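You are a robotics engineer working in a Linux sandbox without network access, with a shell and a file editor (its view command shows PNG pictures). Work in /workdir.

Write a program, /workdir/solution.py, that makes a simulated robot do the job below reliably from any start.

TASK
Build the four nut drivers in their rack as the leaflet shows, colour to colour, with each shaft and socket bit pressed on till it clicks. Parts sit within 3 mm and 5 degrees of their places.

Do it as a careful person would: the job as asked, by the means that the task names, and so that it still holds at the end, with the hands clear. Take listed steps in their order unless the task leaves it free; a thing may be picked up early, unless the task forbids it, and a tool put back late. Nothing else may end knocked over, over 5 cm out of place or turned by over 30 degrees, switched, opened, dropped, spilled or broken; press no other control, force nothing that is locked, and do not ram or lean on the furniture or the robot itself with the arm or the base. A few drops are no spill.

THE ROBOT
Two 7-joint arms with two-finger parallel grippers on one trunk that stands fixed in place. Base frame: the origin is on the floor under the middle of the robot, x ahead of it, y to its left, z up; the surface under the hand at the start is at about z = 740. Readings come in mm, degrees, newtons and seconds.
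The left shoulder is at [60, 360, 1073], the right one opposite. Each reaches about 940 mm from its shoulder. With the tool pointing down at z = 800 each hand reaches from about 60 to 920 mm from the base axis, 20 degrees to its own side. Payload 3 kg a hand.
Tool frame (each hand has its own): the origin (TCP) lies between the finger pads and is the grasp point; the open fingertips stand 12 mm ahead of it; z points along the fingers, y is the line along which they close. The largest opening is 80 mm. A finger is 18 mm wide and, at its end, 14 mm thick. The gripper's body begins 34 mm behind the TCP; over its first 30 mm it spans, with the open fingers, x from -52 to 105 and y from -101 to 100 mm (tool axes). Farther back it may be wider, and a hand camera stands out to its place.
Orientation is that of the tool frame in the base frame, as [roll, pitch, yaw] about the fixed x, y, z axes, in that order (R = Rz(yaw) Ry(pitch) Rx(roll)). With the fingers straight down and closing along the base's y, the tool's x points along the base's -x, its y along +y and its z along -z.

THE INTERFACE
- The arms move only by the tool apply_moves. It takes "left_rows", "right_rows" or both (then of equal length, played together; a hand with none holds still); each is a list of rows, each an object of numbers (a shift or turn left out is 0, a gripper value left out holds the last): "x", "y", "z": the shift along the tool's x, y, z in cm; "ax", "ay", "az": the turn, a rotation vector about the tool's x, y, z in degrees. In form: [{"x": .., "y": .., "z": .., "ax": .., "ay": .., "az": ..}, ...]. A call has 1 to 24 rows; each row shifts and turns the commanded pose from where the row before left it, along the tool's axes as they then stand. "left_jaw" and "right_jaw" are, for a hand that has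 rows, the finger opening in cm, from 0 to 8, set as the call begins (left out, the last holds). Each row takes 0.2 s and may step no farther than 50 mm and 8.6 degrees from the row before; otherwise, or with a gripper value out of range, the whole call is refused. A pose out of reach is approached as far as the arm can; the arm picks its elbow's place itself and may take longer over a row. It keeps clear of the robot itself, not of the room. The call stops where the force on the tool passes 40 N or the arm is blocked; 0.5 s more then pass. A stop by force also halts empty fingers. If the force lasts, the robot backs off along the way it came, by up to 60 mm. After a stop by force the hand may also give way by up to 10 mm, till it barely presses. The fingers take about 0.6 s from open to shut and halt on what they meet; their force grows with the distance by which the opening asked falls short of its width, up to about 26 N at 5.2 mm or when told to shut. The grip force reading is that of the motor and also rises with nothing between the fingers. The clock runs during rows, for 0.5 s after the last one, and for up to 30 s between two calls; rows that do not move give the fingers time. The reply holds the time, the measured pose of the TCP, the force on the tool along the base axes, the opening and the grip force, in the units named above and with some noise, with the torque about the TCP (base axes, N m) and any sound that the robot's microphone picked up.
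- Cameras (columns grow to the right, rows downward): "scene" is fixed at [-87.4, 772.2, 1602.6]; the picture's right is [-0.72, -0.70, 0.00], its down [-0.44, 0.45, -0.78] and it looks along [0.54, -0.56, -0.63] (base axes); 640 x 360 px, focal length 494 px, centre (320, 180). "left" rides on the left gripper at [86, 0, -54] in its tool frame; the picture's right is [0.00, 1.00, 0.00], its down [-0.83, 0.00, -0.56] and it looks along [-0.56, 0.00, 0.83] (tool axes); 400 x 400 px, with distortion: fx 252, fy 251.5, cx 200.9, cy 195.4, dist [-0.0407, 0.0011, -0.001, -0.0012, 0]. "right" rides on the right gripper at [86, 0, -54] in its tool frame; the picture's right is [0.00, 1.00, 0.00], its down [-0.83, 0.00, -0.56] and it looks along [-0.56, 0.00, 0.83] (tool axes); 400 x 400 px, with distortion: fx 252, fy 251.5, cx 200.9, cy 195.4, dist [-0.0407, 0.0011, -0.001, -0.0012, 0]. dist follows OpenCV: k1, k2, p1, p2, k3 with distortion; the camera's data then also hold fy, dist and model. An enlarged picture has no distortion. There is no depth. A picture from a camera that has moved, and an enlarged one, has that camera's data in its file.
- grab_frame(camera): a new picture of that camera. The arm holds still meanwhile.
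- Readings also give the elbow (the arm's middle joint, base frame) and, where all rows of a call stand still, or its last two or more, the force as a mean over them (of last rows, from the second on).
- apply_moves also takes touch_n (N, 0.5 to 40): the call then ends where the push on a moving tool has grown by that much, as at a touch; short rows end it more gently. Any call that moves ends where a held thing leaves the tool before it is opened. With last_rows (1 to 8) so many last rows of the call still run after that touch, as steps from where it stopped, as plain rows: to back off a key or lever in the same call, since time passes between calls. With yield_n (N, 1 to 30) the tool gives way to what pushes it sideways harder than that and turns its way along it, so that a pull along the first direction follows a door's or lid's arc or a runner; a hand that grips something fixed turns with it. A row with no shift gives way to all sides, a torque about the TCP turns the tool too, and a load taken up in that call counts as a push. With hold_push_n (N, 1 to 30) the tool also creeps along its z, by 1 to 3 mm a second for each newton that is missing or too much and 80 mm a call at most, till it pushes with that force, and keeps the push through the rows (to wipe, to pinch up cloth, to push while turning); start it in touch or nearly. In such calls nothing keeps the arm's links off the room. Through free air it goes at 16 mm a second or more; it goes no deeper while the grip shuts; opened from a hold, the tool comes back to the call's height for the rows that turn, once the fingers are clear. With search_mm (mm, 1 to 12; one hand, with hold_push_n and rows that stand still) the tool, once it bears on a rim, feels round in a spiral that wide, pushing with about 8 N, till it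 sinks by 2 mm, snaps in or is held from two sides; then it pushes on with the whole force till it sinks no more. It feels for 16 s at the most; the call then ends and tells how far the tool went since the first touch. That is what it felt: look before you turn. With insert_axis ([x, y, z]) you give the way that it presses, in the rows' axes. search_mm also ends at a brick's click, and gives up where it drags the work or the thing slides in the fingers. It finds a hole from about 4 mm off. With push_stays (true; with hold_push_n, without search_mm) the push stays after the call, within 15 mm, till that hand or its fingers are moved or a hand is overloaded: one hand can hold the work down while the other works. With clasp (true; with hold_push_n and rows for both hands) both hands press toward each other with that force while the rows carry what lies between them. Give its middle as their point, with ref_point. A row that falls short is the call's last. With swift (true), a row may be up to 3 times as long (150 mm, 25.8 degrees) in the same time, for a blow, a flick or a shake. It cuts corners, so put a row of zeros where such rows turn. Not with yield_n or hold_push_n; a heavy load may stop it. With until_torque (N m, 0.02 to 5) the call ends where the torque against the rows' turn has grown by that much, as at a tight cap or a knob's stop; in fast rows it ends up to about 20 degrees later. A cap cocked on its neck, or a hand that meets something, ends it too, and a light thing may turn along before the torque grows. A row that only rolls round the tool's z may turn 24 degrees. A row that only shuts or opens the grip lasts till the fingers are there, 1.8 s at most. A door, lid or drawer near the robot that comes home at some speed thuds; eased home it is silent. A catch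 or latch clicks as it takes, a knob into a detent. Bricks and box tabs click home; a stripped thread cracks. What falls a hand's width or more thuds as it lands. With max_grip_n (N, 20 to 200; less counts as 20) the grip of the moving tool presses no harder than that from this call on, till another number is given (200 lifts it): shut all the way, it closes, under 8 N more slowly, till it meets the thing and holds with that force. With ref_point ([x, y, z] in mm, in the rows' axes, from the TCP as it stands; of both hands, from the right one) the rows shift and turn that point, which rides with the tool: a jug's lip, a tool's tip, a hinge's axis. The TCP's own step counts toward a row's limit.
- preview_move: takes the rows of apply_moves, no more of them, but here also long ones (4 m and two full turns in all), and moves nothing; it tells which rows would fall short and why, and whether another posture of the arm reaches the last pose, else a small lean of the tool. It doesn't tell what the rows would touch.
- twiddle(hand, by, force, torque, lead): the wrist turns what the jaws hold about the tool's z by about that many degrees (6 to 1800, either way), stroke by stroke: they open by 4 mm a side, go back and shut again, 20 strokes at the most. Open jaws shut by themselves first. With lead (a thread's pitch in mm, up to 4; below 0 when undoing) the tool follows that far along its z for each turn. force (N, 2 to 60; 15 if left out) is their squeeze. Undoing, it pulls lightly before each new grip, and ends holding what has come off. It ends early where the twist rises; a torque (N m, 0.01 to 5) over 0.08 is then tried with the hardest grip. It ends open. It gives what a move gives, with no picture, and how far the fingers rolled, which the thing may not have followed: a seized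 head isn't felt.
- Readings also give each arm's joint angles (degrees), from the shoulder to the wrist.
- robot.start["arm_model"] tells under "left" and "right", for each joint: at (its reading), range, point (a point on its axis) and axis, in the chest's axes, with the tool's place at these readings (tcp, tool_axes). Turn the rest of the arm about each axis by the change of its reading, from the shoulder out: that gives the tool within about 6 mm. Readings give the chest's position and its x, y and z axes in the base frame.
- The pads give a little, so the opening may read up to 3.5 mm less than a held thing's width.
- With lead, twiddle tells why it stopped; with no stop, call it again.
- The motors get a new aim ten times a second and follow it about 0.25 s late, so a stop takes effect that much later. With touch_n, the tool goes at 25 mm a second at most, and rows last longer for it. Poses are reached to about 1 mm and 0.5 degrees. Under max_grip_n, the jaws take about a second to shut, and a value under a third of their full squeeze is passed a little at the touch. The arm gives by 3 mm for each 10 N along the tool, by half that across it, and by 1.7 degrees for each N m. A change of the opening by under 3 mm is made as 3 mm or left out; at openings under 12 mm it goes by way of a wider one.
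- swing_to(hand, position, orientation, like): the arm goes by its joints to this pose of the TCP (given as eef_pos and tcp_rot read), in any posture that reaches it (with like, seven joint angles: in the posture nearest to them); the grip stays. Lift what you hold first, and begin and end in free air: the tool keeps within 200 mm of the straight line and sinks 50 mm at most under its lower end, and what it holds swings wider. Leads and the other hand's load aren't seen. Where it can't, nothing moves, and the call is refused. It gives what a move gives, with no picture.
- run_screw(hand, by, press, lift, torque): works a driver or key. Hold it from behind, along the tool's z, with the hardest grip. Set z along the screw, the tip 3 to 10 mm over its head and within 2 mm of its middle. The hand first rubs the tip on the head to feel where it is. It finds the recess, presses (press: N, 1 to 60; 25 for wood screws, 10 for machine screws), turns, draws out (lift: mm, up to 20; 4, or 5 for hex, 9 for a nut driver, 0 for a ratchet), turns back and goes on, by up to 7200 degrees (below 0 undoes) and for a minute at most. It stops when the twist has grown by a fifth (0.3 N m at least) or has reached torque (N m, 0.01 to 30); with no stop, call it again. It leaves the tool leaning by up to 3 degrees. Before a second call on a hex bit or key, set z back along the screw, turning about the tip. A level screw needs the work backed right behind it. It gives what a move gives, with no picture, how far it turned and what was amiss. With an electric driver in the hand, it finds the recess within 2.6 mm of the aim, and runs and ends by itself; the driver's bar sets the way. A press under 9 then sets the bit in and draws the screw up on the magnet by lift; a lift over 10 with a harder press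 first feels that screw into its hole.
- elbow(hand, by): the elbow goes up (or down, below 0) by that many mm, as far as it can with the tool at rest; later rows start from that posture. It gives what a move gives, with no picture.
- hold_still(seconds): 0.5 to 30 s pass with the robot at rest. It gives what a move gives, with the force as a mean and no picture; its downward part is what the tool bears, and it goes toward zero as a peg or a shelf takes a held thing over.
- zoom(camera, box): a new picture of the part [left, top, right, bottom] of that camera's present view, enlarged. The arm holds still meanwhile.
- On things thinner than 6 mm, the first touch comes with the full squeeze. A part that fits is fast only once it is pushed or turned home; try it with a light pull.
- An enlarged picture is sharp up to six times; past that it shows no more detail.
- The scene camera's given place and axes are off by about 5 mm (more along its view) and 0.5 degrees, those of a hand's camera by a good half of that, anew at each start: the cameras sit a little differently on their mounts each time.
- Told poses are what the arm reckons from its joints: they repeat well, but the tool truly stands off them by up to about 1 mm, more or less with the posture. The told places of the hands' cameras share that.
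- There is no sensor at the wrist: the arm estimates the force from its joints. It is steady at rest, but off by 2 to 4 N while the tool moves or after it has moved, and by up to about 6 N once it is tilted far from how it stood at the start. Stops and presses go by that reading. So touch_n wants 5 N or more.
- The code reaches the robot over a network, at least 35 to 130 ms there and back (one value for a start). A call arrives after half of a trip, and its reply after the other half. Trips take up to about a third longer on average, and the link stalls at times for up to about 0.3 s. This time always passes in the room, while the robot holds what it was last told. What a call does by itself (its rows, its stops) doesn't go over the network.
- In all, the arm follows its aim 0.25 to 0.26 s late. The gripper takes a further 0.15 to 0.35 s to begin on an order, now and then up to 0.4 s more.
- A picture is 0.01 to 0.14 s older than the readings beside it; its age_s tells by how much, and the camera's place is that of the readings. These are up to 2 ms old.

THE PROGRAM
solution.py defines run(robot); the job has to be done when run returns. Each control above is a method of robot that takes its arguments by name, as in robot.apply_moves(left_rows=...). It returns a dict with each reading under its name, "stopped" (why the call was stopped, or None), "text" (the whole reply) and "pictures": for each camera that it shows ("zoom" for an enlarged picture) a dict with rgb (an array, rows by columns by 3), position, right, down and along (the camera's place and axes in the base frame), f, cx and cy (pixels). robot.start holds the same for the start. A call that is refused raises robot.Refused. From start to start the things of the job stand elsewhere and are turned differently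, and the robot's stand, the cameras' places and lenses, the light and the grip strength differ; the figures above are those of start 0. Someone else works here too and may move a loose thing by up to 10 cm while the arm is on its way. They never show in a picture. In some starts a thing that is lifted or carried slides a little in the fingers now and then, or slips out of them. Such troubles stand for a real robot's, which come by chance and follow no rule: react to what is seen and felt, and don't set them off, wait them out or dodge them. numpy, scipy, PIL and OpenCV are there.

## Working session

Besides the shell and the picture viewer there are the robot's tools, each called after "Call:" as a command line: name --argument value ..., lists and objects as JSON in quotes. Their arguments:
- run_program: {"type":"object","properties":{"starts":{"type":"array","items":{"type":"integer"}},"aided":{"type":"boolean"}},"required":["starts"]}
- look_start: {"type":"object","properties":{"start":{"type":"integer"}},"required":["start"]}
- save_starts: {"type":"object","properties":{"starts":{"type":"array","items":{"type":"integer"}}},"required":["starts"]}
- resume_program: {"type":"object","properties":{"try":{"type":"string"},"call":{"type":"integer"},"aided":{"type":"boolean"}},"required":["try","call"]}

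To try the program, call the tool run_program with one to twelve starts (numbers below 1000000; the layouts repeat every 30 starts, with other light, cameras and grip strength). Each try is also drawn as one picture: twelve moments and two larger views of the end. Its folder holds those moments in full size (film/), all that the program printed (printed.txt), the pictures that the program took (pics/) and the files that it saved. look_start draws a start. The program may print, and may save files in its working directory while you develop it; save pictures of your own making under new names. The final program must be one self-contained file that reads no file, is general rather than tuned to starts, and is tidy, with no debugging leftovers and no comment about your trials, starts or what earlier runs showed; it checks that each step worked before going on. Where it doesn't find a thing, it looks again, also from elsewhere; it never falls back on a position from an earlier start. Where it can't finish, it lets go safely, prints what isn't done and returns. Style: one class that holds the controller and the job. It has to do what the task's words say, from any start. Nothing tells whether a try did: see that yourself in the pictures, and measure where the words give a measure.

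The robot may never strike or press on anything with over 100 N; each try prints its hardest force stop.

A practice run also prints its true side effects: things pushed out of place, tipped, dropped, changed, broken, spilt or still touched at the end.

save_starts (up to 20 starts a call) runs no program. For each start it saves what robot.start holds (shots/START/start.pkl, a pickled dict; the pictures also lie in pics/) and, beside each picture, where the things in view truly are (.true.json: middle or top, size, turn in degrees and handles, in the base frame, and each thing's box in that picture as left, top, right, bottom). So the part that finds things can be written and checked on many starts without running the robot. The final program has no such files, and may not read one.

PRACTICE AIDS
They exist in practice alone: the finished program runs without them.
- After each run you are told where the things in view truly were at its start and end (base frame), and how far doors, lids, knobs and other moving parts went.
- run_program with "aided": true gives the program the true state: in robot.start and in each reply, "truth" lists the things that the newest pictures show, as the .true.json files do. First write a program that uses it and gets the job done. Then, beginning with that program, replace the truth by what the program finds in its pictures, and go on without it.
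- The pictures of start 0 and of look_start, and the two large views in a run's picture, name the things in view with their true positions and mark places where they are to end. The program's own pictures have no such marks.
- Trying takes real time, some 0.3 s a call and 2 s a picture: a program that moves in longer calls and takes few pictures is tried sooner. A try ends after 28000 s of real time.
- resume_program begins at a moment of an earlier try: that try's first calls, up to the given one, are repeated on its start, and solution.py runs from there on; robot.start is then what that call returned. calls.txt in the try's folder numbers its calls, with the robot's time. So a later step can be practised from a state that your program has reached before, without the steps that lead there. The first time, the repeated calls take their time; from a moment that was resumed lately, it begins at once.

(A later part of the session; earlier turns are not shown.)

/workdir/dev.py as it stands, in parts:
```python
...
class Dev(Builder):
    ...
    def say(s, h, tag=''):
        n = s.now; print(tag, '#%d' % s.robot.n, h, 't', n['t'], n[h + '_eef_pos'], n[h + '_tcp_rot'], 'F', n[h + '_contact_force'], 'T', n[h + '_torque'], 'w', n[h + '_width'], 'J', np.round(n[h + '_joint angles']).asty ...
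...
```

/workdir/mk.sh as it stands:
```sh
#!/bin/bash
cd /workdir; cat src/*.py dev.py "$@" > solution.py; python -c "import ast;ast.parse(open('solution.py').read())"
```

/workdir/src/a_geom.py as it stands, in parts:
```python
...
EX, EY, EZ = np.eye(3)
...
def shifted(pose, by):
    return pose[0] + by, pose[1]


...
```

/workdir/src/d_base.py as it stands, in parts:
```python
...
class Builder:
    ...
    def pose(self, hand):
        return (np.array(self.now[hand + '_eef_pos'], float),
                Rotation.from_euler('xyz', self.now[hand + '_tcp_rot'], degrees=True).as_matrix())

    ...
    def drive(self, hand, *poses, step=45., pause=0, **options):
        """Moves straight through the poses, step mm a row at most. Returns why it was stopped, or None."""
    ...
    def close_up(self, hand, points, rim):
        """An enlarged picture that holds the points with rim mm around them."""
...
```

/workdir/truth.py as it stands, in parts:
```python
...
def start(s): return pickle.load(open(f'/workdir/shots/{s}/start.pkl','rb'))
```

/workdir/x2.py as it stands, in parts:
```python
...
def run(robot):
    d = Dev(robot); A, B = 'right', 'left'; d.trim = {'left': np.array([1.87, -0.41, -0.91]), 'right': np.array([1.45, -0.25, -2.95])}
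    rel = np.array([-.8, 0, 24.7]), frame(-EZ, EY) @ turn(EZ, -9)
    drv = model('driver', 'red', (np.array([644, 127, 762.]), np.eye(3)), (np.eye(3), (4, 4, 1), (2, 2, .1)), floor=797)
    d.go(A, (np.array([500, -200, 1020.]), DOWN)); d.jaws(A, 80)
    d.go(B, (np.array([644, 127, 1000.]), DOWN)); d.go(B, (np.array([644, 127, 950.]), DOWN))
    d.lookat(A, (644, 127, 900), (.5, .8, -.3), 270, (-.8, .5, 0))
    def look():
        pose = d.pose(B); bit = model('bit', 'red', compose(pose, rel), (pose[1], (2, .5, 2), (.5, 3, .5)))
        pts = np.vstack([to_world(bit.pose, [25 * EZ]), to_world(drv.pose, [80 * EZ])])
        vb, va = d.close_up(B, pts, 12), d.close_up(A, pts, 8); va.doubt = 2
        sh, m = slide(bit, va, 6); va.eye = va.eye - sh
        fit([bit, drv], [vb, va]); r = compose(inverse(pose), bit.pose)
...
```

Call:
resume_program --try "runs/013_start0" --call 103 --aided true

```text
start 0: the program ran to its end; ended at 175 s after 45 calls; force stops 0; side effects: none; picture: runs/014_start0/film.png
truly, at the start (base frame, mm): red driver handle middle [630.0, -245.0, 762.0], turned -90.0 degrees; yellow driver handle middle [630.0, 240.0, 762.0], turned -90.0 degrees; green driver handle middle [630.0, -180.0, 762.0], turned -90.0 degrees; blue driver handle middle [630.0, 305.0, 762.0], turned -90.0 degrees; red driver shaft middle [520.0, 190.0, 800.0], turned -90.0 degrees; red socket bit middle [504.0, -227.0, 755.0], turned 94.0 degrees; yellow driver shaft middle [520.0, 90.0, 800.0], turned -90.0 degrees; yellow socket bit middle [592.0, -312.0, 747.0], turned 107.0 degrees; green driver shaft middle [520.0, 240.0, 800.0], turned -90.0 degrees; green socket bit middle [695.0, -311.0, 748.0], turned 158.0 degrees; blue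 driver shaft middle [520.0, 140.0, 800.0], turned -90.0 degrees; blue socket bit middle [505.0, 42.0, 758.0], turned -104.0 degrees; driver board middle [600.0, 30.0, 762.0], turned -90.0 degrees; driver rack middle [645.0, 30.0, 772.0], turned -90.0 degrees; nut driver leaflet middle [902.0, 92.0, 873.0], turned -93.0 degrees
truly, at the end (base frame, mm): red driver handle middle [644.0, 127.0, 808.0], turned 15.0 degrees; yellow driver handle middle [630.0, 240.0, 762.0], turned -90.0 degrees; green driver handle middle [630.0, -180.0, 762.0], turned -90.0 degrees; blue driver handle middle [630.0, 305.0, 762.0], turned -90.0 degrees; red driver shaft middle [644.0, 127.0, 870.0], turned -100.0 degrees; red socket bit middle [501.0, -11.0, 761.0], turned 66.0 degrees; yellow driver shaft middle [520.0, 90.0, 800.0], turned -90.0 degrees; green driver shaft middle [520.0, 240.0, 800.0], turned -90.0 degrees; blue driver shaft middle [520.0, 140.0, 800.0], turned -90.0 degrees; blue socket bit middle [505.0, 42.0, 758.0], turned -104.0 degrees; driver rack middle [645.0, 30.0, 772.0], turned -90.0 degrees; driver board middle [600.0, 30.0, 762.0], turned -90.0 degrees; nut driver leaflet middle [902.0, 92.0, 873.0], turned -93.0 degrees
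.0, 870.0], -100.0, 0)]
up #32 left t 165.6 [643.6, 127.0, 941.2] [-179.9, -0.2, -161.0] F [-0.7, 1.7, -0.1] T [-0.34, -0.27, -0.04] w 0.0 J [ 17  22   5 108  -2  50  42]  
   view 10 left
   view 11 right
look [-0.8 -0.  24.7] [ 0.  0. -1.] [644.6  126.54 916.85] [-0. -0.  1.] [0.0, 0.0] [0.863105208101085, 0.8121805782424835] [0.17 0.31 1.45] [-0.14 -1.    1.26] [ 0.01  0.04 -0.03]
[('red driver handle', [644.0, 127.0, 808.0], 15.0, 0), ('red driver shaft', [644.0, 127.0, 870.0], -100.0, 0)]
err 8 top 941.6 #38 left t 169.1 [644.0, 126.1, 944.3] [179.8, 0.1, -173.1] F [0.5, 0.6, 0.5] T [-0.03, -0.05, 0.06] w 0.0 J [ 16  22   7 108  -4  50  31]  
touch #39 left t 171.5 [644.4, 126.1, 936.1] [179.8, 0.1, -173.1] F [1.0, 1.3, 0.4] T [-0.19, -0.03, 0.12] w 0.0 J [ 16  23   7 108  -4  49  31]  
hold #40 left t 173.0 [644.6, 126.2, 929.8] [-179.7, 0.0, -173.2] F [0.0, 0.1, 5.7] T [0.07, -0.09, 0.1] w 0.0 J [ 15  23   7 109  -3  48  31]  
   view 12 left
   view 13 right
look [-0.8 -0.  24.7] [ 0.  0. -1.] [645.11 126.89 917.29] [0. 0. 1.] [None, 0.0] [0.8507799119385409, 0.8307019907158735] [ 0.35 -0.39 -0.48] [-0.32 -1.88 -0.01] [ 0.01  0.08 -0.07]
[('red driver handle', [644.0, 127.0, 808.0], 15.0, 0), ('red driver shaft', [644.0, 127.0, 870.0], -100.0, 0)]
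up #43 left t 174.4 [644.1, 126.2, 941.3] [-179.8, -0.1, -173.1] F [0.7, 0.7, 1.2] T [-0.06, -0.03, 0.06] w 0.0 J [ 15  22   7 108  -3  50  31]  
   view 14 left
   view 15 right
look [-0.79 -0.   24.71] [-0.  0. -1.] [644.47 126.76 917.16] [-0.  0.  1.] [0.0, 0.0] [0.8714797628738749, 0.825628119515791] [-1.16  1.01  0.96] [-1.82 -0.58  1.22] [ 0.08  0.02 -0.03]
[('red driver handle', [644.0, 127.0, 808.0], 15.0, 0), ('red driver shaft', [644.0, 127.0, 870.0], -100.0, 0)]
t: 174.4
left_eef_pos: [644.1, 126.2, 941.3]
left_tcp_rot: [-179.8, -0.1, -173.1]
left_contact_force: [0.7, 0.7, 1.2]
left_torque: [-0.06, -0.03, 0.06]
left_width: 0.0
left_gripper_force: 20.6
left_joint angles: [15.2, 22.3, 7.0, 108.3, -3.2, 49.6, 30.7]
left_elbow: [246.0, 298.9, 1334.0]
right_eef_pos: [520.1, 5.2, 954.4]
right_tcp_rot: [-104.7, -10.0, -65.1]
right_contact_force: [0.3, -1.7, -0.7]
right_torque: [-0.01, -0.01, 0.2]
right_width: 80.1
right_gripper_force: 0.0
right_joint angles: [-18.7, 19.4, 60.3, 139.6, -153.6, 53.1, 50.3]
right_elbow: [219.0, -337.9, 1357.2]
left joints allow a turn about the tool's z of: [270.0, -90.0]
chest position: [0.0, -0.2, 1073.1]
chest axes: [[1.0, 0.0, 0.0], [0.0, 1.0, 0.0], [0.0, 0.0, 1.0]]
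```

```bash
cd /workdir; grep -v view runs/014_start0/printed.txt | cut -c1-330; python vt.py 14 6 0-11
```

```text
go 36 #2 right t 129.5 [499.9, -200.9, 1019.3] [-179.9, 0.1, 179.9] F [-1.2, -1.5, -0.5] T [0.12, -0.07, -0.05] w 30.1 J [-32 -16  50 138  15  53   9]  
go 68 #4 left t 134.1 [644.5, 126.2, 999.1] [-179.8, -0.1, 179.7] F [-0.5, -1.7, -0.5] T [0.07, -0.2, 0.13] w 0.0 J [ 13  18   9 105  -3  57  24]  
go 65 #5 left t 135.1 [644.2, 127.5, 949.9] [-179.8, 0.0, 179.9] F [0.6, 0.4, 0.9] T [-0.05, -0.01, 0.07] w 0.0 J [ 13  22   9 108  -4  51  24]  
go 11 #6 right t 140.4 [520.3, 5.0, 954.4] [-104.7, -10.1, -65.1] F [0.6, -1.2, -1.7] T [0.01, -0.19, 0.13] w 80.1 J [ -19   19   60  140 -154   53   50]  
look [-0.8 -0.  24.7] [ 0.  0. -1.] [644.59 126.65 917.63] [0. 0. 1.] [0.0, 0.0] [0.8256878391084107, 0.8217851801739211] [-0.34  0.44  0.96] [-0.7  -1.2   1.75] [ 0.02  0.05 -0.01]
[('red driver handle', [644.0, 127.0, 808.0], 15.0, 0), ('red driver shaft', [644.0, 127.0, 870.0], -102.0, 0)]
err 42 top 942.3 #10 left t 143.0 [643.9, 126.0, 945.3] [-179.8, 0.0, -141.2] F [0.7, 1.4, 1.0] T [-0.26, -0.02, 0.01] w 0.0 J [ 19  22   3 108  -2  50  62]  
touch #11 left t 145.3 [644.0, 126.1, 936.5] [-179.8, 0.0, -141.2] F [0.9, 0.7, 0.4] T [-0.09, -0.09, 0.04] w 0.0 J [ 19  22   3 109  -2  49  62]  
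hold #12 left t 146.9 [644.4, 126.1, 930.2] [-179.8, 0.0, -141.2] F [1.1, 1.0, 5.0] T [-0.13, 0.02, 0.06] w 0.0 J [ 19  23   3 109  -2  48  62]  
look [-0.8 -0.  24.7] [ 0.  0. -1.] [645.07 127.28 917.05] [0.01 0.   1.  ] [0.0, 0.0] [0.8419338859272085, 0.8076870928940233] [-0.09 -0.11 -0.5 ] [-1.2  -2.08  0.24] [0.05 0.08 0.08]
[('red driver handle', [644.0, 127.0, 808.0], 15.0, 0), ('red driver shaft', [644.0, 127.0, 870.0], -102.0, 0)]
turn #15 left t 148.7 [644.6, 125.8, 930.1] [-179.9, 0.1, -131.1] F [0.9, 0.7, 6.0] T [-0.04, -0.01, 0.09] w 0.0 J [ 20  23   2 109  -1  48  71]  
turn #16 left t 150.2 [644.5, 125.7, 930.1] [-179.9, 0.2, -121.4] F [0.6, 0.4, 5.0] T [-0.03, -0.12, 0.03] w 0.0 J [ 22  23   0 109   0  48  81]  
turn #17 left t 151.8 [644.7, 126.6, 930.1] [-179.9, 0.1, -111.0] F [1.4, 0.4, 5.3] T [-0.04, 0.1, 0.06] w 0.0 J [ 23  23  -2 109   1  48  90]  
turn #18 left t 153.3 [644.7, 126.3, 930.1] [-179.9, 0.1, -101.3] F [0.6, -1.2, 4.0] T [0.08, -0.02, 0.11] w 0.0 J [ 25  23  -3 109   1  48 100]  
turn #19 left t 154.9 [644.6, 126.6, 930.0] [-179.7, 0.2, -91.0] F [1.4, 0.4, 5.4] T [-0.12, 0.02, 0.01] w 0.0 J [ 26  23  -5 109   2  48 109]  
look [-0.8 -0.  24.7] [-0.  0. -1.] [643.98 127.48 916.89] [0.01 0.01 1.  ] [0.0, 0.0] [0.8580870259954225, 0.8231085569806075] [0.19 0.36 1.43] [-1.31 -0.75  1.41] [ 0.06  0.03 -0.03]
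[('red driver handle', [644.0, 127.0, 808.0], 15.0, 0), ('red driver shaft', [644.0, 127.0, 870.0], -100.0, 0)]
up #22 left t 156.3 [643.5, 126.4, 940.9] [-179.9, 0.3, -91.0] F [1.4, 1.2, -0.5] T [-0.23, 0.08, -0.06] w 0.0 J [ 26  22  -5 108   2  50 110]  
look [-0.8 -0.  24.7] [ 0.  0. -1.] [643.77 127.65 916.96] [0.   0.01 1.  ] [0.0, 0.0] [0.8597649119576634, 0.8209285711405567] [ 0.84 -0.53 -0.01] [-0.95 -1.96  0.2 ] [ 0.04  0.08 -0.02]
[('red driver handle', [644.0, 127.0, 808.0], 15.0, 0), ('red driver shaft', [644.0, 127.0, 870.0], -100.0, 0)]
err 20 top 941.7 #27 left t 160.3 [642.9, 127.6, 944.2] [-180.0, -0.3, -161.0] F [0.1, -0.1, 0.8] T [-0.02, -0.11, 0.11] w 0.0 J [ 17  22   5 108  -2  50  42]  
touch #28 left t 162.7 [643.1, 127.0, 935.5] [179.9, -0.3, -161.0] F [0.5, 0.7, 1.9] T [-0.14, -0.09, 0.09] w 0.0 J [ 17  23   5 109  -2  49  42]  
hold #29 left t 164.3 [643.6, 126.9, 930.2] [-179.8, 0.0, -161.0] F [0.7, -0.1, 6.6] T [0.01, -0.09, 0.05] w 0.0 J [ 17  23   5 109  -2  48  42]  
look [-0.8 -0.  24.7] [ 0.  0. -1.] [644.71 126.5  917.01] [ 0. -0.  1.] [0.0, 0.0] [0.8569063066633619, 0.8236256407511644] [-0.5   0.15 -0.47] [-1.4  -1.44 -0.23] [0.04 0.06 0.  ]
[('red driver handle', [644.0, 127.0, 808.0], 15.0, 0), ('red driver shaft', [644.0, 127.0, 870.0], -100.0, 0)]
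up #32 left t 165.6 [643.6, 127.0, 941.2] [-179.9, -0.2, -161.0] F [-0.7, 1.7, -0.1] T [-0.34, -0.27, -0.04] w 0.0 J [ 17  22   5 108  -2  50  42]  
look [-0.8 -0.  24.7] [ 0.  0. -1.] [644.6  126.54 916.85] [-0. -0.  1.] [0.0, 0.0] [0.863105208101085, 0.8121805782424835] [0.17 0.31 1.45] [-0.14 -1.    1.26] [ 0.01  0.04 -0.03]
[('red driver handle', [644.0, 127.0, 808.0], 15.0, 0), ('red driver shaft', [644.0, 127.0, 870.0], -100.0, 0)]
err 8 top 941.6 #38 left t 169.1 [644.0, 126.1, 944.3] [179.8, 0.1, -173.1] F [0.5, 0.6, 0.5] T [-0.03, -0.05, 0.06] w 0.0 J [ 16  22   7 108  -4  50  31]  
touch #39 left t 171.5 [644.4, 126.1, 936.1] [179.8, 0.1, -173.1] F [1.0, 1.3, 0.4] T [-0.19, -0.03, 0.12] w 0.0 J [ 16  23   7 108  -4  49  31]  
hold #40 left t 173.0 [644.6, 126.2, 929.8] [-179.7, 0.0, -173.2] F [0.0, 0.1, 5.7] T [0.07, -0.09, 0.1] w 0.0 J [ 15  23   7 109  -3  48  31]  
look [-0.8 -0.  24.7] [ 0.  0. -1.] [645.11 126.89 917.29] [0. 0. 1.] [None, 0.0] [0.8507799119385409, 0.8307019907158735] [ 0.35 -0.39 -0.48] [-0.32 -1.88 -0.01] [ 0.01  0.08 -0.07]
[('red driver handle', [644.0, 127.0, 808.0], 15.0, 0), ('red driver shaft', [644.0, 127.0, 870.0], -100.0, 0)]
up #43 left t 174.4 [644.1, 126.2, 941.3] [-179.8, -0.1, -173.1] F [0.7, 0.7, 1.2] T [-0.06, -0.03, 0.06] w 0.0 J [ 15  22   7 108  -3  50  31]  
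look [-0.79 -0.   24.71] [-0.  0. -1.] [644.47 126.76 917.16] [-0.  0.  1.] [0.0, 0.0] [0.8714797628738749, 0.825628119515791] [-1.16  1.01  0.96] [-1.82 -0.58  1.22] [ 0.08  0.02 -0.03]
[('red driver handle', [644.0, 127.0, 808.0], 15.0, 0), ('red driver shaft', [644.0, 127.0, 870.0], -100.0, 0)]
t: 174.4
left_eef_pos: [644.1, 126.2, 941.3]
left_tcp_rot: [-179.8, -0.1, -173.1]
left_contact_force: [0.7, 0.7, 1.2]
left_torque: [-0.06, -0.03, 0.06]
left_width: 0.0
left_gripper_force: 20.6
left_joint angles: [15.2, 22.3, 7.0, 108.3, -3.2, 49.6, 30.7]
left_elbow: [246.0, 298.9, 1334.0]
right_eef_pos: [520.1, 5.2, 954.4]
right_tcp_rot: [-104.7, -10.0, -65.1]
right_contact_force: [0.3, -1.7, -0.7]
right_torque: [-0.01, -0.01, 0.2]
right_width: 80.1
right_gripper_force: 0.0
right_joint angles: [-18.7, 19.4, 60.3, 139.6, -153.6, 53.1, 50.3]
right_elbow: [219.0, -337.9, 1357.2]
left joints allow a turn about the tool's z of: [270.0, -90.0]
chest position: [0.0, -0.2, 1073.1]
chest axes: [[1.0, 0.0, 0.0], [0.0, 1.0, 0.0], [0.0, 0.0, 1.0]]
```

View /tmp/m.png

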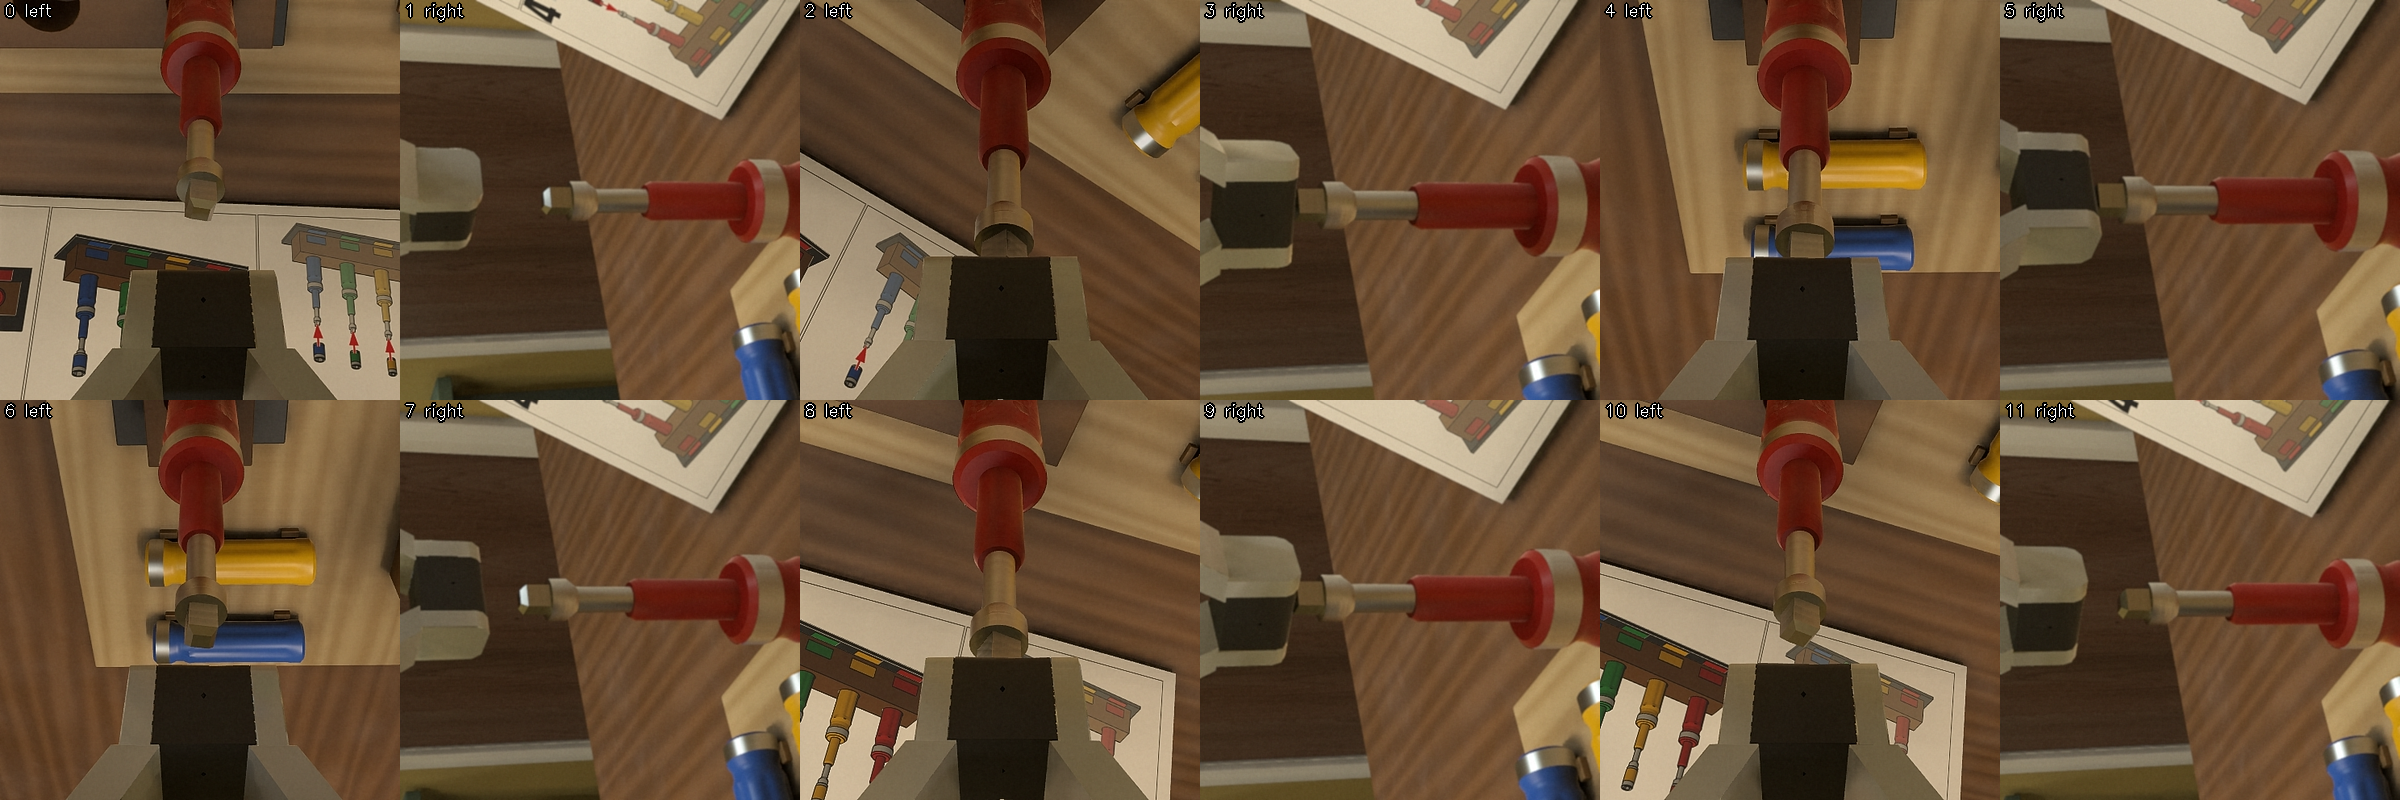

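View /workdir/runs/014_start0/film.png

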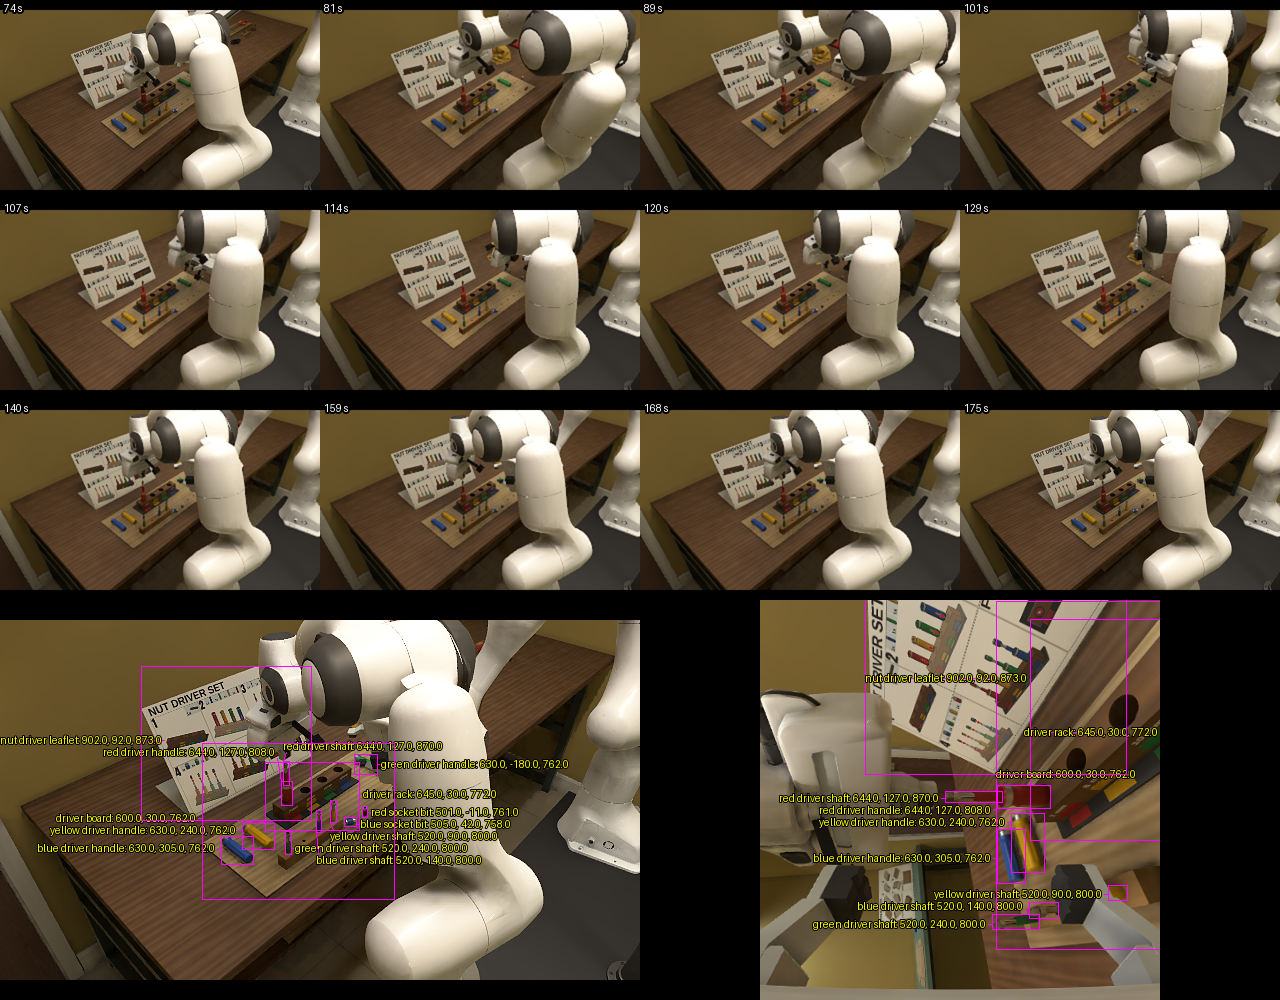

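```bash
cd /workdir; sed -n 98,112p runs/014_start0/calls.txt; ls runs/014_start0/film; cat > x3.py <<'E'
START = 0
def run(robot):
    print(robot.start['text'])
    d = Dev(robot); A, B = 'right', 'left'
    d.close_up(B, d.pose(B)[0], 30)
    d.drive(A, pause=1); d.say(B)
    for k in range(4):
        d.drive(A, shifted(d.aim[A], -20 * EY)); d.say(B); d.say(A)
    d.drive(B, shifted(d.aim[B], 20 * EY)); print(d.now['text'])
E
./mk.sh x3.py
```

```text
98 108.3 s zoom
99 113.7 s apply_moves
100 115.0 s apply_moves
101 115.0 s zoom
102 120.4 s apply_moves
103 123.4 s apply_moves
104 128.8 s apply_moves
105 129.5 s apply_moves
106 130.9 s apply_moves
107 134.1 s apply_moves
108 135.1 s apply_moves
109 140.4 s apply_moves
110 140.5 s zoom
111 140.5 s zoom
112 142.2 s apply_moves
00_74s.png
01_81s.png
02_89s.png
03_101s.png
04_107s.png
05_114s.png
06_120s.png
07_129s.png
08_140s.png
09_159s.png
10_168s.png
11_175s.png
```

Call:
resume_program --try "runs/013_start0" --call 103 --aided true

```text
start 0: the program ran to its end; ended at 128 s after 7 calls; force stops 0; side effects: none; picture: runs/015_start0/film.png
truly, at the start (base frame, mm): red driver handle middle [630.0, -245.0, 762.0], turned -90.0 degrees; yellow driver handle middle [630.0, 240.0, 762.0], turned -90.0 degrees; green driver handle middle [630.0, -180.0, 762.0], turned -90.0 degrees; blue driver handle middle [630.0, 305.0, 762.0], turned -90.0 degrees; red driver shaft middle [520.0, 190.0, 800.0], turned -90.0 degrees; red socket bit middle [504.0, -227.0, 755.0], turned 94.0 degrees; yellow driver shaft middle [520.0, 90.0, 800.0], turned -90.0 degrees; yellow socket bit middle [592.0, -312.0, 747.0], turned 107.0 degrees; green driver shaft middle [520.0, 240.0, 800.0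], turned -90.0 degrees; green socket bit middle [695.0, -311.0, 748.0], turned 158.0 degrees; blue driver shaft middle [520.0, 140.0, 800.0], turned -90.0 degrees; blue socket bit middle [505.0, 42.0, 758.0], turned -104.0 degrees; driver board middle [600.0, 30.0, 762.0], turned -90.0 degrees; driver rack middle [645.0, 30.0, 772.0], turned -90.0 degrees; nut driver leaflet middle [902.0, 92.0, 873.0], turned -93.0 degrees
truly, at the end (base frame, mm): red driver handle middle [644.0, 127.0, 808.0], turned 15.0 degrees; yellow driver handle middle [630.0, 240.0, 762.0], turned -90.0 degrees; green driver handle middle [630.0, -180.0, 762.0], turned -90.0 degrees; blue driver handle middle [630.0, 305.0, 762.0], turned -90.0 degrees; red driver shaft middle [644.0, 127.0, 870.0], turned -102.0 degrees; red socket bit middle [501.0, -11.0, 761.0], turned 66.0 degrees; yellow driver shaft middle [520.0, 90.0, 800.0], turned -90.0 degrees; yellow socket bit middle [592.0, -312.0, 747.0], turned 107.0 degrees; green driver shaft middle [520.0, 240.0, 800.0], turned -90.0 degrees; green socket bit middle [695.0, -311.0, 748.0], turned 158.0 degrees; blue driver shaft middle [520.0, 140.0, 800.0], turned -90.0 degrees; blue socket bit middle [505.0, 42.0, 758.0], turned -104.0 degrees; driver board middle [600.0, 30.0, 762.0], turned -90.0 degrees; driver rack middle [645.0, 30.0, 772.0], turned -90.0 degrees; nut driver leaflet middle [902.0, 92.0, 873.0], turned -93.0 degrees
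cp_rot: [-101.2, 89.8, -11.1]
right_contact_force: [-3.0, 1.5, 0.3]
right_torque: [0.05, 0.07, -0.36]
right_width: 30.1
right_gripper_force: 0.1
right_joint angles: [-41.6, 14.2, 45.9, 140.4, 87.9, 79.5, -150.8]
right_elbow: [198.9, -404.0, 1364.9]
left joints allow a turn about the tool's z of: [320.0, -10.0]
chest position: [0.0, -0.1, 1073.1]
chest axes: [[1.0, 0.0, 0.0], [0.0, 1.0, -0.0001], [0.0, 0.0001, 1.0]]
   view 0 left
 #2 left t 124.2 [500.4, -10.6, 1002.6] [179.4, 0.6, -112.1] F [1.1, 0.4, 0.5] T [-0.06, 0.1, -0.01] w 0.0 J [ 30   9  10 117  -3  54 110]  
 #3 left t 125.0 [500.5, -10.4, 1002.6] [179.4, 0.6, -112.1] F [0.5, 0.3, -0.2] T [-0.06, 0.05, 0.04] w 0.0 J [ 30   9  10 117  -3  54 110]  
 #3 right t 125.0 [499.4, -150.1, 999.9] [-103.4, 89.7, -13.3] F [-2.3, 0.3, -1.6] T [0.26, -0.08, -0.19] w 30.1 J [ -43   14   44  141   86   81 -150]  
 #4 left t 125.7 [500.6, -9.9, 1002.4] [179.4, 0.6, -112.1] F [0.2, 1.0, 0.3] T [-0.22, 0.03, 0.02] w 0.0 J [ 30   9  10 117  -2  54 110]  
 #4 right t 125.7 [499.1, -169.6, 999.7] [-103.4, 89.8, -13.3] F [-1.5, 1.7, 0.2] T [-0.05, 0.06, -0.2] w 30.1 J [ -44   13   43  141   83   83 -150]  
 #5 left t 126.5 [500.5, -9.9, 1002.4] [179.4, 0.6, -112.1] F [0.8, 0.0, 1.3] T [-0.09, 0.05, 0.05] w 0.0 J [ 30   9  10 117  -2  54 110]  
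 #5 right t 126.5 [499.4, -189.7, 999.7] [-106.2, 89.7, -16.1] F [-1.5, 1.4, -1.1] T [0.35, 0.02, -0.27] w 30.1 J [ -46   13   41  140   81   85 -150]  
 #6 left t 127.3 [500.4, -9.9, 1002.4] [179.4, 0.6, -112.1] F [-0.3, -0.2, 0.4] T [-0.05, -0.02, 0.03] w 0.0 J [ 30   9  10 117  -2  54 110]  
 #6 right t 127.3 [499.4, -209.4, 999.7] [-105.7, 89.8, -15.7] F [-2.5, 2.2, -1.4] T [0.2, -0.02, -0.31] w 30.1 J [ -47   13   40  140   79   87 -150]  
t: 128.0
left_eef_pos: [500.2, 10.0, 1002.0]
left_tcp_rot: [179.4, 0.6, -112.2]
left_contact_force: [-0.1, -0.3, -0.4]
left_torque: [-0.02, -0.19, 0.03]
left_width: 0.0
left_gripper_force: 20.1
left_joint angles: [29.0, 7.2, 9.8, 120.0, -2.0, 53.6, 107.8]
left_elbow: [159.1, 288.9, 1376.0]
right_eef_pos: [499.5, -209.7, 999.6]
right_tcp_rot: [-100.2, 89.8, -10.2]
right_contact_force: [-2.0, 2.0, -1.4]
right_torque: [0.08, 0.05, -0.3]
right_width: 30.1
right_gripper_force: 0.0
right_joint angles: [-47.1, 13.3, 39.8, 140.1, 78.7, 86.7, -149.8]
right_elbow: [190.0, -423.0, 1366.1]
left joints allow a turn about the tool's z of: [320.0, -10.0]
chest position: [0.0, -0.2, 1073.1]
chest axes: [[1.0, 0.0, 0.0], [0.0, 1.0, 0.0], [0.0, 0.0, 1.0]]
```

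```bash
cd /workdir; cut -c1-230 runs/015_start0/printed.txt | head -40
```

```text
t: 123.4
left_eef_pos: [500.4, -10.6, 1002.5]
left_tcp_rot: [179.4, 0.6, -111.8]
left_contact_force: [1.1, 0.5, 0.4]
left_torque: [-0.08, 0.08, -0.03]
left_width: 0.0
left_gripper_force: 20.8
left_joint angles: [30.2, 9.4, 10.4, 117.1, -2.6, 54.5, 110.1]
left_elbow: [166.1, 280.9, 1371.9]
right_eef_pos: [499.8, -129.9, 999.6]
right_tcp_rot: [-101.2, 89.8, -11.1]
right_contact_force: [-3.0, 1.5, 0.3]
right_torque: [0.05, 0.07, -0.36]
right_width: 30.1
right_gripper_force: 0.1
right_joint angles: [-41.6, 14.2, 45.9, 140.4, 87.9, 79.5, -150.8]
right_elbow: [198.9, -404.0, 1364.9]
left joints allow a turn about the tool's z of: [320.0, -10.0]
chest position: [0.0, -0.1, 1073.1]
chest axes: [[1.0, 0.0, 0.0], [0.0, 1.0, -0.0001], [0.0, 0.0001, 1.0]]
   view 0 left
 #2 left t 124.2 [500.4, -10.6, 1002.6] [179.4, 0.6, -112.1] F [1.1, 0.4, 0.5] T [-0.06, 0.1, -0.01] w 0.0 J [ 30   9  10 117  -3  54 110]  
 #3 left t 125.0 [500.5, -10.4, 1002.6] [179.4, 0.6, -112.1] F [0.5, 0.3, -0.2] T [-0.06, 0.05, 0.04] w 0.0 J [ 30   9  10 117  -3  54 110]  
 #3 right t 125.0 [499.4, -150.1, 999.9] [-103.4, 89.7, -13.3] F [-2.3, 0.3, -1.6] T [0.26, -0.08, -0.19] w 30.1 J [ -43   14   44  141   86   81 -150]  
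 #4 left t 125.7 [500.6, -9.9, 1002.4] [179.4, 0.6, -112.1] F [0.2, 1.0, 0.3] T [-0.22, 0.03, 0.02] w 0.0 J [ 30   9  10 117  -2  54 110]  
 #4 right t 125.7 [499.1, -169.6, 999.7] [-103.4, 89.8, -13.3] F [-1.5, 1.7, 0.2] T [-0.05, 0.06, -0.2] w 30.1 J [ -44   13   43  141   83   83 -150]  
 #5 left t 126.5 [500.5, -9.9, 1002.4] [179.4, 0.6, -112.1] F [0.8, 0.0, 1.3] T [-0.09, 0.05, 0.05] w 0.0 J [ 30   9  10 117  -2  54 110]  
 #5 right t 126.5 [499.4, -189.7, 999.7] [-106.2, 89.7, -16.1] F [-1.5, 1.4, -1.1] T [0.35, 0.02, -0.27] w 30.1 J [ -46   13   41  140   81   85 -150]  
 #6 left t 127.3 [500.4, -9.9, 1002.4] [179.4, 0.6, -112.1] F [-0.3, -0.2, 0.4] T [-0.05, -0.02, 0.03] w 0.0 J [ 30   9  10 117  -2  54 110]  
 #6 right t 127.3 [499.4, -209.4, 999.7] [-105.7, 89.8, -15.7] F [-2.5, 2.2, -1.4] T [0.2, -0.02, -0.31] w 30.1 J [ -47   13   40  140   79   87 -150]  
t: 128.0
left_eef_pos: [500.2, 10.0, 1002.0]
left_tcp_rot: [179.4, 0.6, -112.2]
left_contact_force: [-0.1, -0.3, -0.4]
left_torque: [-0.02, -0.19, 0.03]
left_width: 0.0
left_gripper_force: 20.1
left_joint angles: [29.0, 7.2, 9.8, 120.0, -2.0, 53.6, 107.8]
left_elbow: [159.1, 288.9, 1376.0]
right_eef_pos: [499.5, -209.7, 999.6]
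```

```bash
cd /workdir; sed -n 19,28p runs/015_start0/printed.txt | cut -c1-200; sed -n 88,104p runs/013_start0/calls.txt; sed -i 's/d.go(A, (np.array(\[500, -200, 1020.\]), DOWN)); d.jaws(A, 80)/d.drive(A, shifted(d.aim[A], -100 * EY)); d.go(A, (np.array([500, -260, 1020.]), DOWN)); d.jaws(A, 80); d.say(B)/' x2.py; ./mk.sh x2.py
```

```text
chest position: [0.0, -0.1, 1073.1]
chest axes: [[1.0, 0.0, 0.0], [0.0, 1.0, -0.0001], [0.0, 0.0001, 1.0]]
   view 0 left
 #2 left t 124.2 [500.4, -10.6, 1002.6] [179.4, 0.6, -112.1] F [1.1, 0.4, 0.5] T [-0.06, 0.1, -0.01] w 0.0 J [ 30   9  10 117  -3  54 110]  
 #3 left t 125.0 [500.5, -10.4, 1002.6] [179.4, 0.6, -112.1] F [0.5, 0.3, -0.2] T [-0.06, 0.05, 0.04] w 0.0 J [ 30   9  10 117  -3  54 110]  
 #3 right t 125.0 [499.4, -150.1, 999.9] [-103.4, 89.7, -13.3] F [-2.3, 0.3, -1.6] T [0.26, -0.08, -0.19] w 30.1 J [ -43   14   44  141   86   81 -150]  
 #4 left t 125.7 [500.6, -9.9, 1002.4] [179.4, 0.6, -112.1] F [0.2, 1.0, 0.3] T [-0.22, 0.03, 0.02] w 0.0 J [ 30   9  10 117  -2  54 110]  
 #4 right t 125.7 [499.1, -169.6, 999.7] [-103.4, 89.8, -13.3] F [-1.5, 1.7, 0.2] T [-0.05, 0.06, -0.2] w 30.1 J [ -44   13   43  141   83   83 -150]  
 #5 left t 126.5 [500.5, -9.9, 1002.4] [179.4, 0.6, -112.1] F [0.8, 0.0, 1.3] T [-0.09, 0.05, 0.05] w 0.0 J [ 30   9  10 117  -2  54 110]  
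 #5 right t 126.5 [499.4, -189.7, 999.7] [-106.2, 89.7, -16.1] F [-1.5, 1.4, -1.1] T [0.35, 0.02, -0.27] w 30.1 J [ -46   13   41  140   81   85 -150]  
88 103.7 s apply_moves
89 103.7 s zoom
90 103.8 s zoom
91 105.0 s apply_moves
92 106.1 s apply_moves
93 106.2 s zoom
94 107.2 s apply_moves
95 107.2 s zoom
96 107.3 s zoom
97 108.2 s apply_moves
98 108.3 s zoom
99 113.7 s apply_moves
100 117.1 s apply_moves
101 117.2 s zoom
102 122.7 s apply_moves
103 125.6 s apply_moves
```

Call:
resume_program --try "runs/013_start0" --call 97 --aided true

```text
start 0: the program ran to its end; ended at 164 s after 51 calls; force stops 0; side effects: nd tip0 is still touched; picture: runs/016_start0/film.png
truly, at the start (base frame, mm): red driver handle middle [630.0, -245.0, 762.0], turned -90.0 degrees; yellow driver handle middle [630.0, 240.0, 762.0], turned -90.0 degrees; green driver handle middle [630.0, -180.0, 762.0], turned -90.0 degrees; blue driver handle middle [630.0, 305.0, 762.0], turned -90.0 degrees; red driver shaft middle [520.0, 190.0, 800.0], turned -90.0 degrees; red socket bit middle [504.0, -227.0, 755.0], turned 94.0 degrees; yellow driver shaft middle [520.0, 90.0, 800.0], turned -90.0 degrees; yellow socket bit middle [592.0, -312.0, 747.0], turned 107.0 degrees; green driver shaft middle [520.0, 240.0, 800.0], turned -90.0 degrees; green socket bit middle [695.0, -311.0, 748.0], turned 158.0 degrees; blue driver shaft middle [520.0, 140.0, 800.0], turned -90.0 degrees; blue socket bit middle [505.0, 42.0, 758.0], turned -104.0 degrees; driver board middle [600.0, 30.0, 762.0], turned -90.0 degrees; driver rack middle [645.0, 30.0, 772.0], turned -90.0 degrees; nut driver leaflet middle [902.0, 92.0, 873.0], turned -93.0 degrees
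truly, at the end (base frame, mm): red driver handle middle [645.0, 126.0, 808.0], turned 15.0 degrees; yellow driver handle middle [630.0, 240.0, 762.0], turned -90.0 degrees; green driver handle middle [630.0, -180.0, 762.0], turned -90.0 degrees; blue driver handle middle [630.0, 305.0, 762.0], turned -90.0 degrees; red driver shaft middle [645.0, 126.0, 870.0], turned -101.0 degrees; red socket bit middle [646.0, 127.0, 939.0], turned -91.0 degrees; yellow driver shaft middle [520.0, 90.0, 800.0], turned -90.0 degrees; green driver shaft middle [520.0, 240.0, 800.0], turned -90.0 degrees; blue driver shaft middle [520.0, 140.0, 800.0], turned -90.0 degrees; blue socket bit middle [505.0, 42.0, 758.0], turned -104.0 degrees; driver rack middle [645.0, 30.0, 772.0], turned -90.0 degrees; driver board middle [600.0, 30.0, 762.0], turned -90.0 degrees; nut driver leaflet middle [902.0, 92.0, 873.0], turned -93.0 degrees
44.0, 126.0, 808.0], 15.0, 0), ('red driver shaft', [644.0, 126.0, 870.0], -101.0, 0), ('red socket bit', [643.0, 128.0, 934.0], -79.0, 1)]
err 8 top 942.0 #44 left t 158.6 [647.1, 127.0, 945.4] [-179.5, -1.3, -174.2] F [1.1, 0.1, 0.6] T [-0.11, -0.01, -0.02] w 11.4 J [ 14  23   8 107  -2  52  29]  
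touch #45 left t 161.2 [647.5, 126.2, 941.6] [-179.6, -1.3, -174.2] F [0.4, 0.9, 2.3] T [-0.15, -0.09, 0.04] w 11.4 J [ 14  23   8 107  -3  51  29]  stopped in row 10 (left hand): the force on the tool changed by as much as was asked; the commanded pose now lies on the row's line, as far along as the tool got
hold #46 left t 162.7 [647.6, 126.3, 941.2] [-179.5, -1.2, -174.2] F [0.5, 1.2, 5.0] T [-0.23, -0.04, 0.03] w 11.4 J [ 14  23   8 107  -3  51  29]  
   view 12 left
   view 13 right
look [ 0.98  0.26 25.47] [ 0.03 -0.   -1.  ] [646.4  126.35 917.15] [0.01 0.   1.  ] [0.9823365938836882, 0.9243836248272074] [0.8389114356902885, 0.8222308044644819] [ 0.36 -0.36 -0.49] [-0.2  -1.42 -0.47] [-0.03  0.13  0.01]
[('red driver handle', [645.0, 126.0, 808.0], 15.0, 0), ('red driver shaft', [646.0, 126.0, 870.0], -101.0, 1), ('red socket bit', [646.0, 126.0, 929.0], -91.0, 1)]
up #49 left t 164.1 [647.3, 126.7, 951.6] [-179.6, -1.3, -174.2] F [0.1, -0.6, -1.1] T [0.04, -0.1, -0.16] w 11.4 J [ 14  22   8 106  -2  52  29]  
   view 14 left
   view 15 right
look [ 0.75 -0.07 25.57] [ 0.03 -0.   -1.  ] [645.47 126.56 917.04] [0. 0. 1.] [0.9910066346561333, 0.9211600611754829] [0.8443009500932768, 0.8143441172852232] [ 0.37 -0.34 -0.48] [ 0.05 -1.4  -0.68] [-0.06  0.32  0.06]
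[('red driver handle', [645.0, 126.0, 808.0], 15.0, 0), ('red driver shaft', [645.0, 126.0, 870.0], -101.0, 0), ('red socket bit', [646.0, 127.0, 939.0], -91.0, 1)]
t: 164.1
left_eef_pos: [647.3, 126.7, 951.6]
left_tcp_rot: [-179.6, -1.3, -174.2]
left_contact_force: [0.1, -0.6, -1.1]
left_torque: [0.04, -0.1, -0.16]
left_width: 11.4
left_gripper_force: 26.0
left_joint angles: [14.4, 22.4, 7.7, 106.4, -2.5, 52.4, 28.9]
left_elbow: [247.0, 301.2, 1333.9]
right_eef_pos: [520.4, 5.1, 955.0]
right_tcp_rot: [-104.8, -9.6, -65.1]
right_contact_force: [0.0, -0.4, -0.6]
right_torque: [-0.14, 0.01, 0.08]
right_width: 80.1
right_gripper_force: 0.0
right_joint angles: [15.4, 10.9, 26.6, 138.4, -152.7, 47.8, 61.0]
right_elbow: [178.0, -288.9, 1369.1]
left joints allow a turn about the tool's z of: [270.0, -100.0]
chest position: [0.0, -0.2, 1073.1]
chest axes: [[1.0, 0.0, 0.0], [0.0, 1.0, 0.0], [0.0, 0.0, 1.0]]
```

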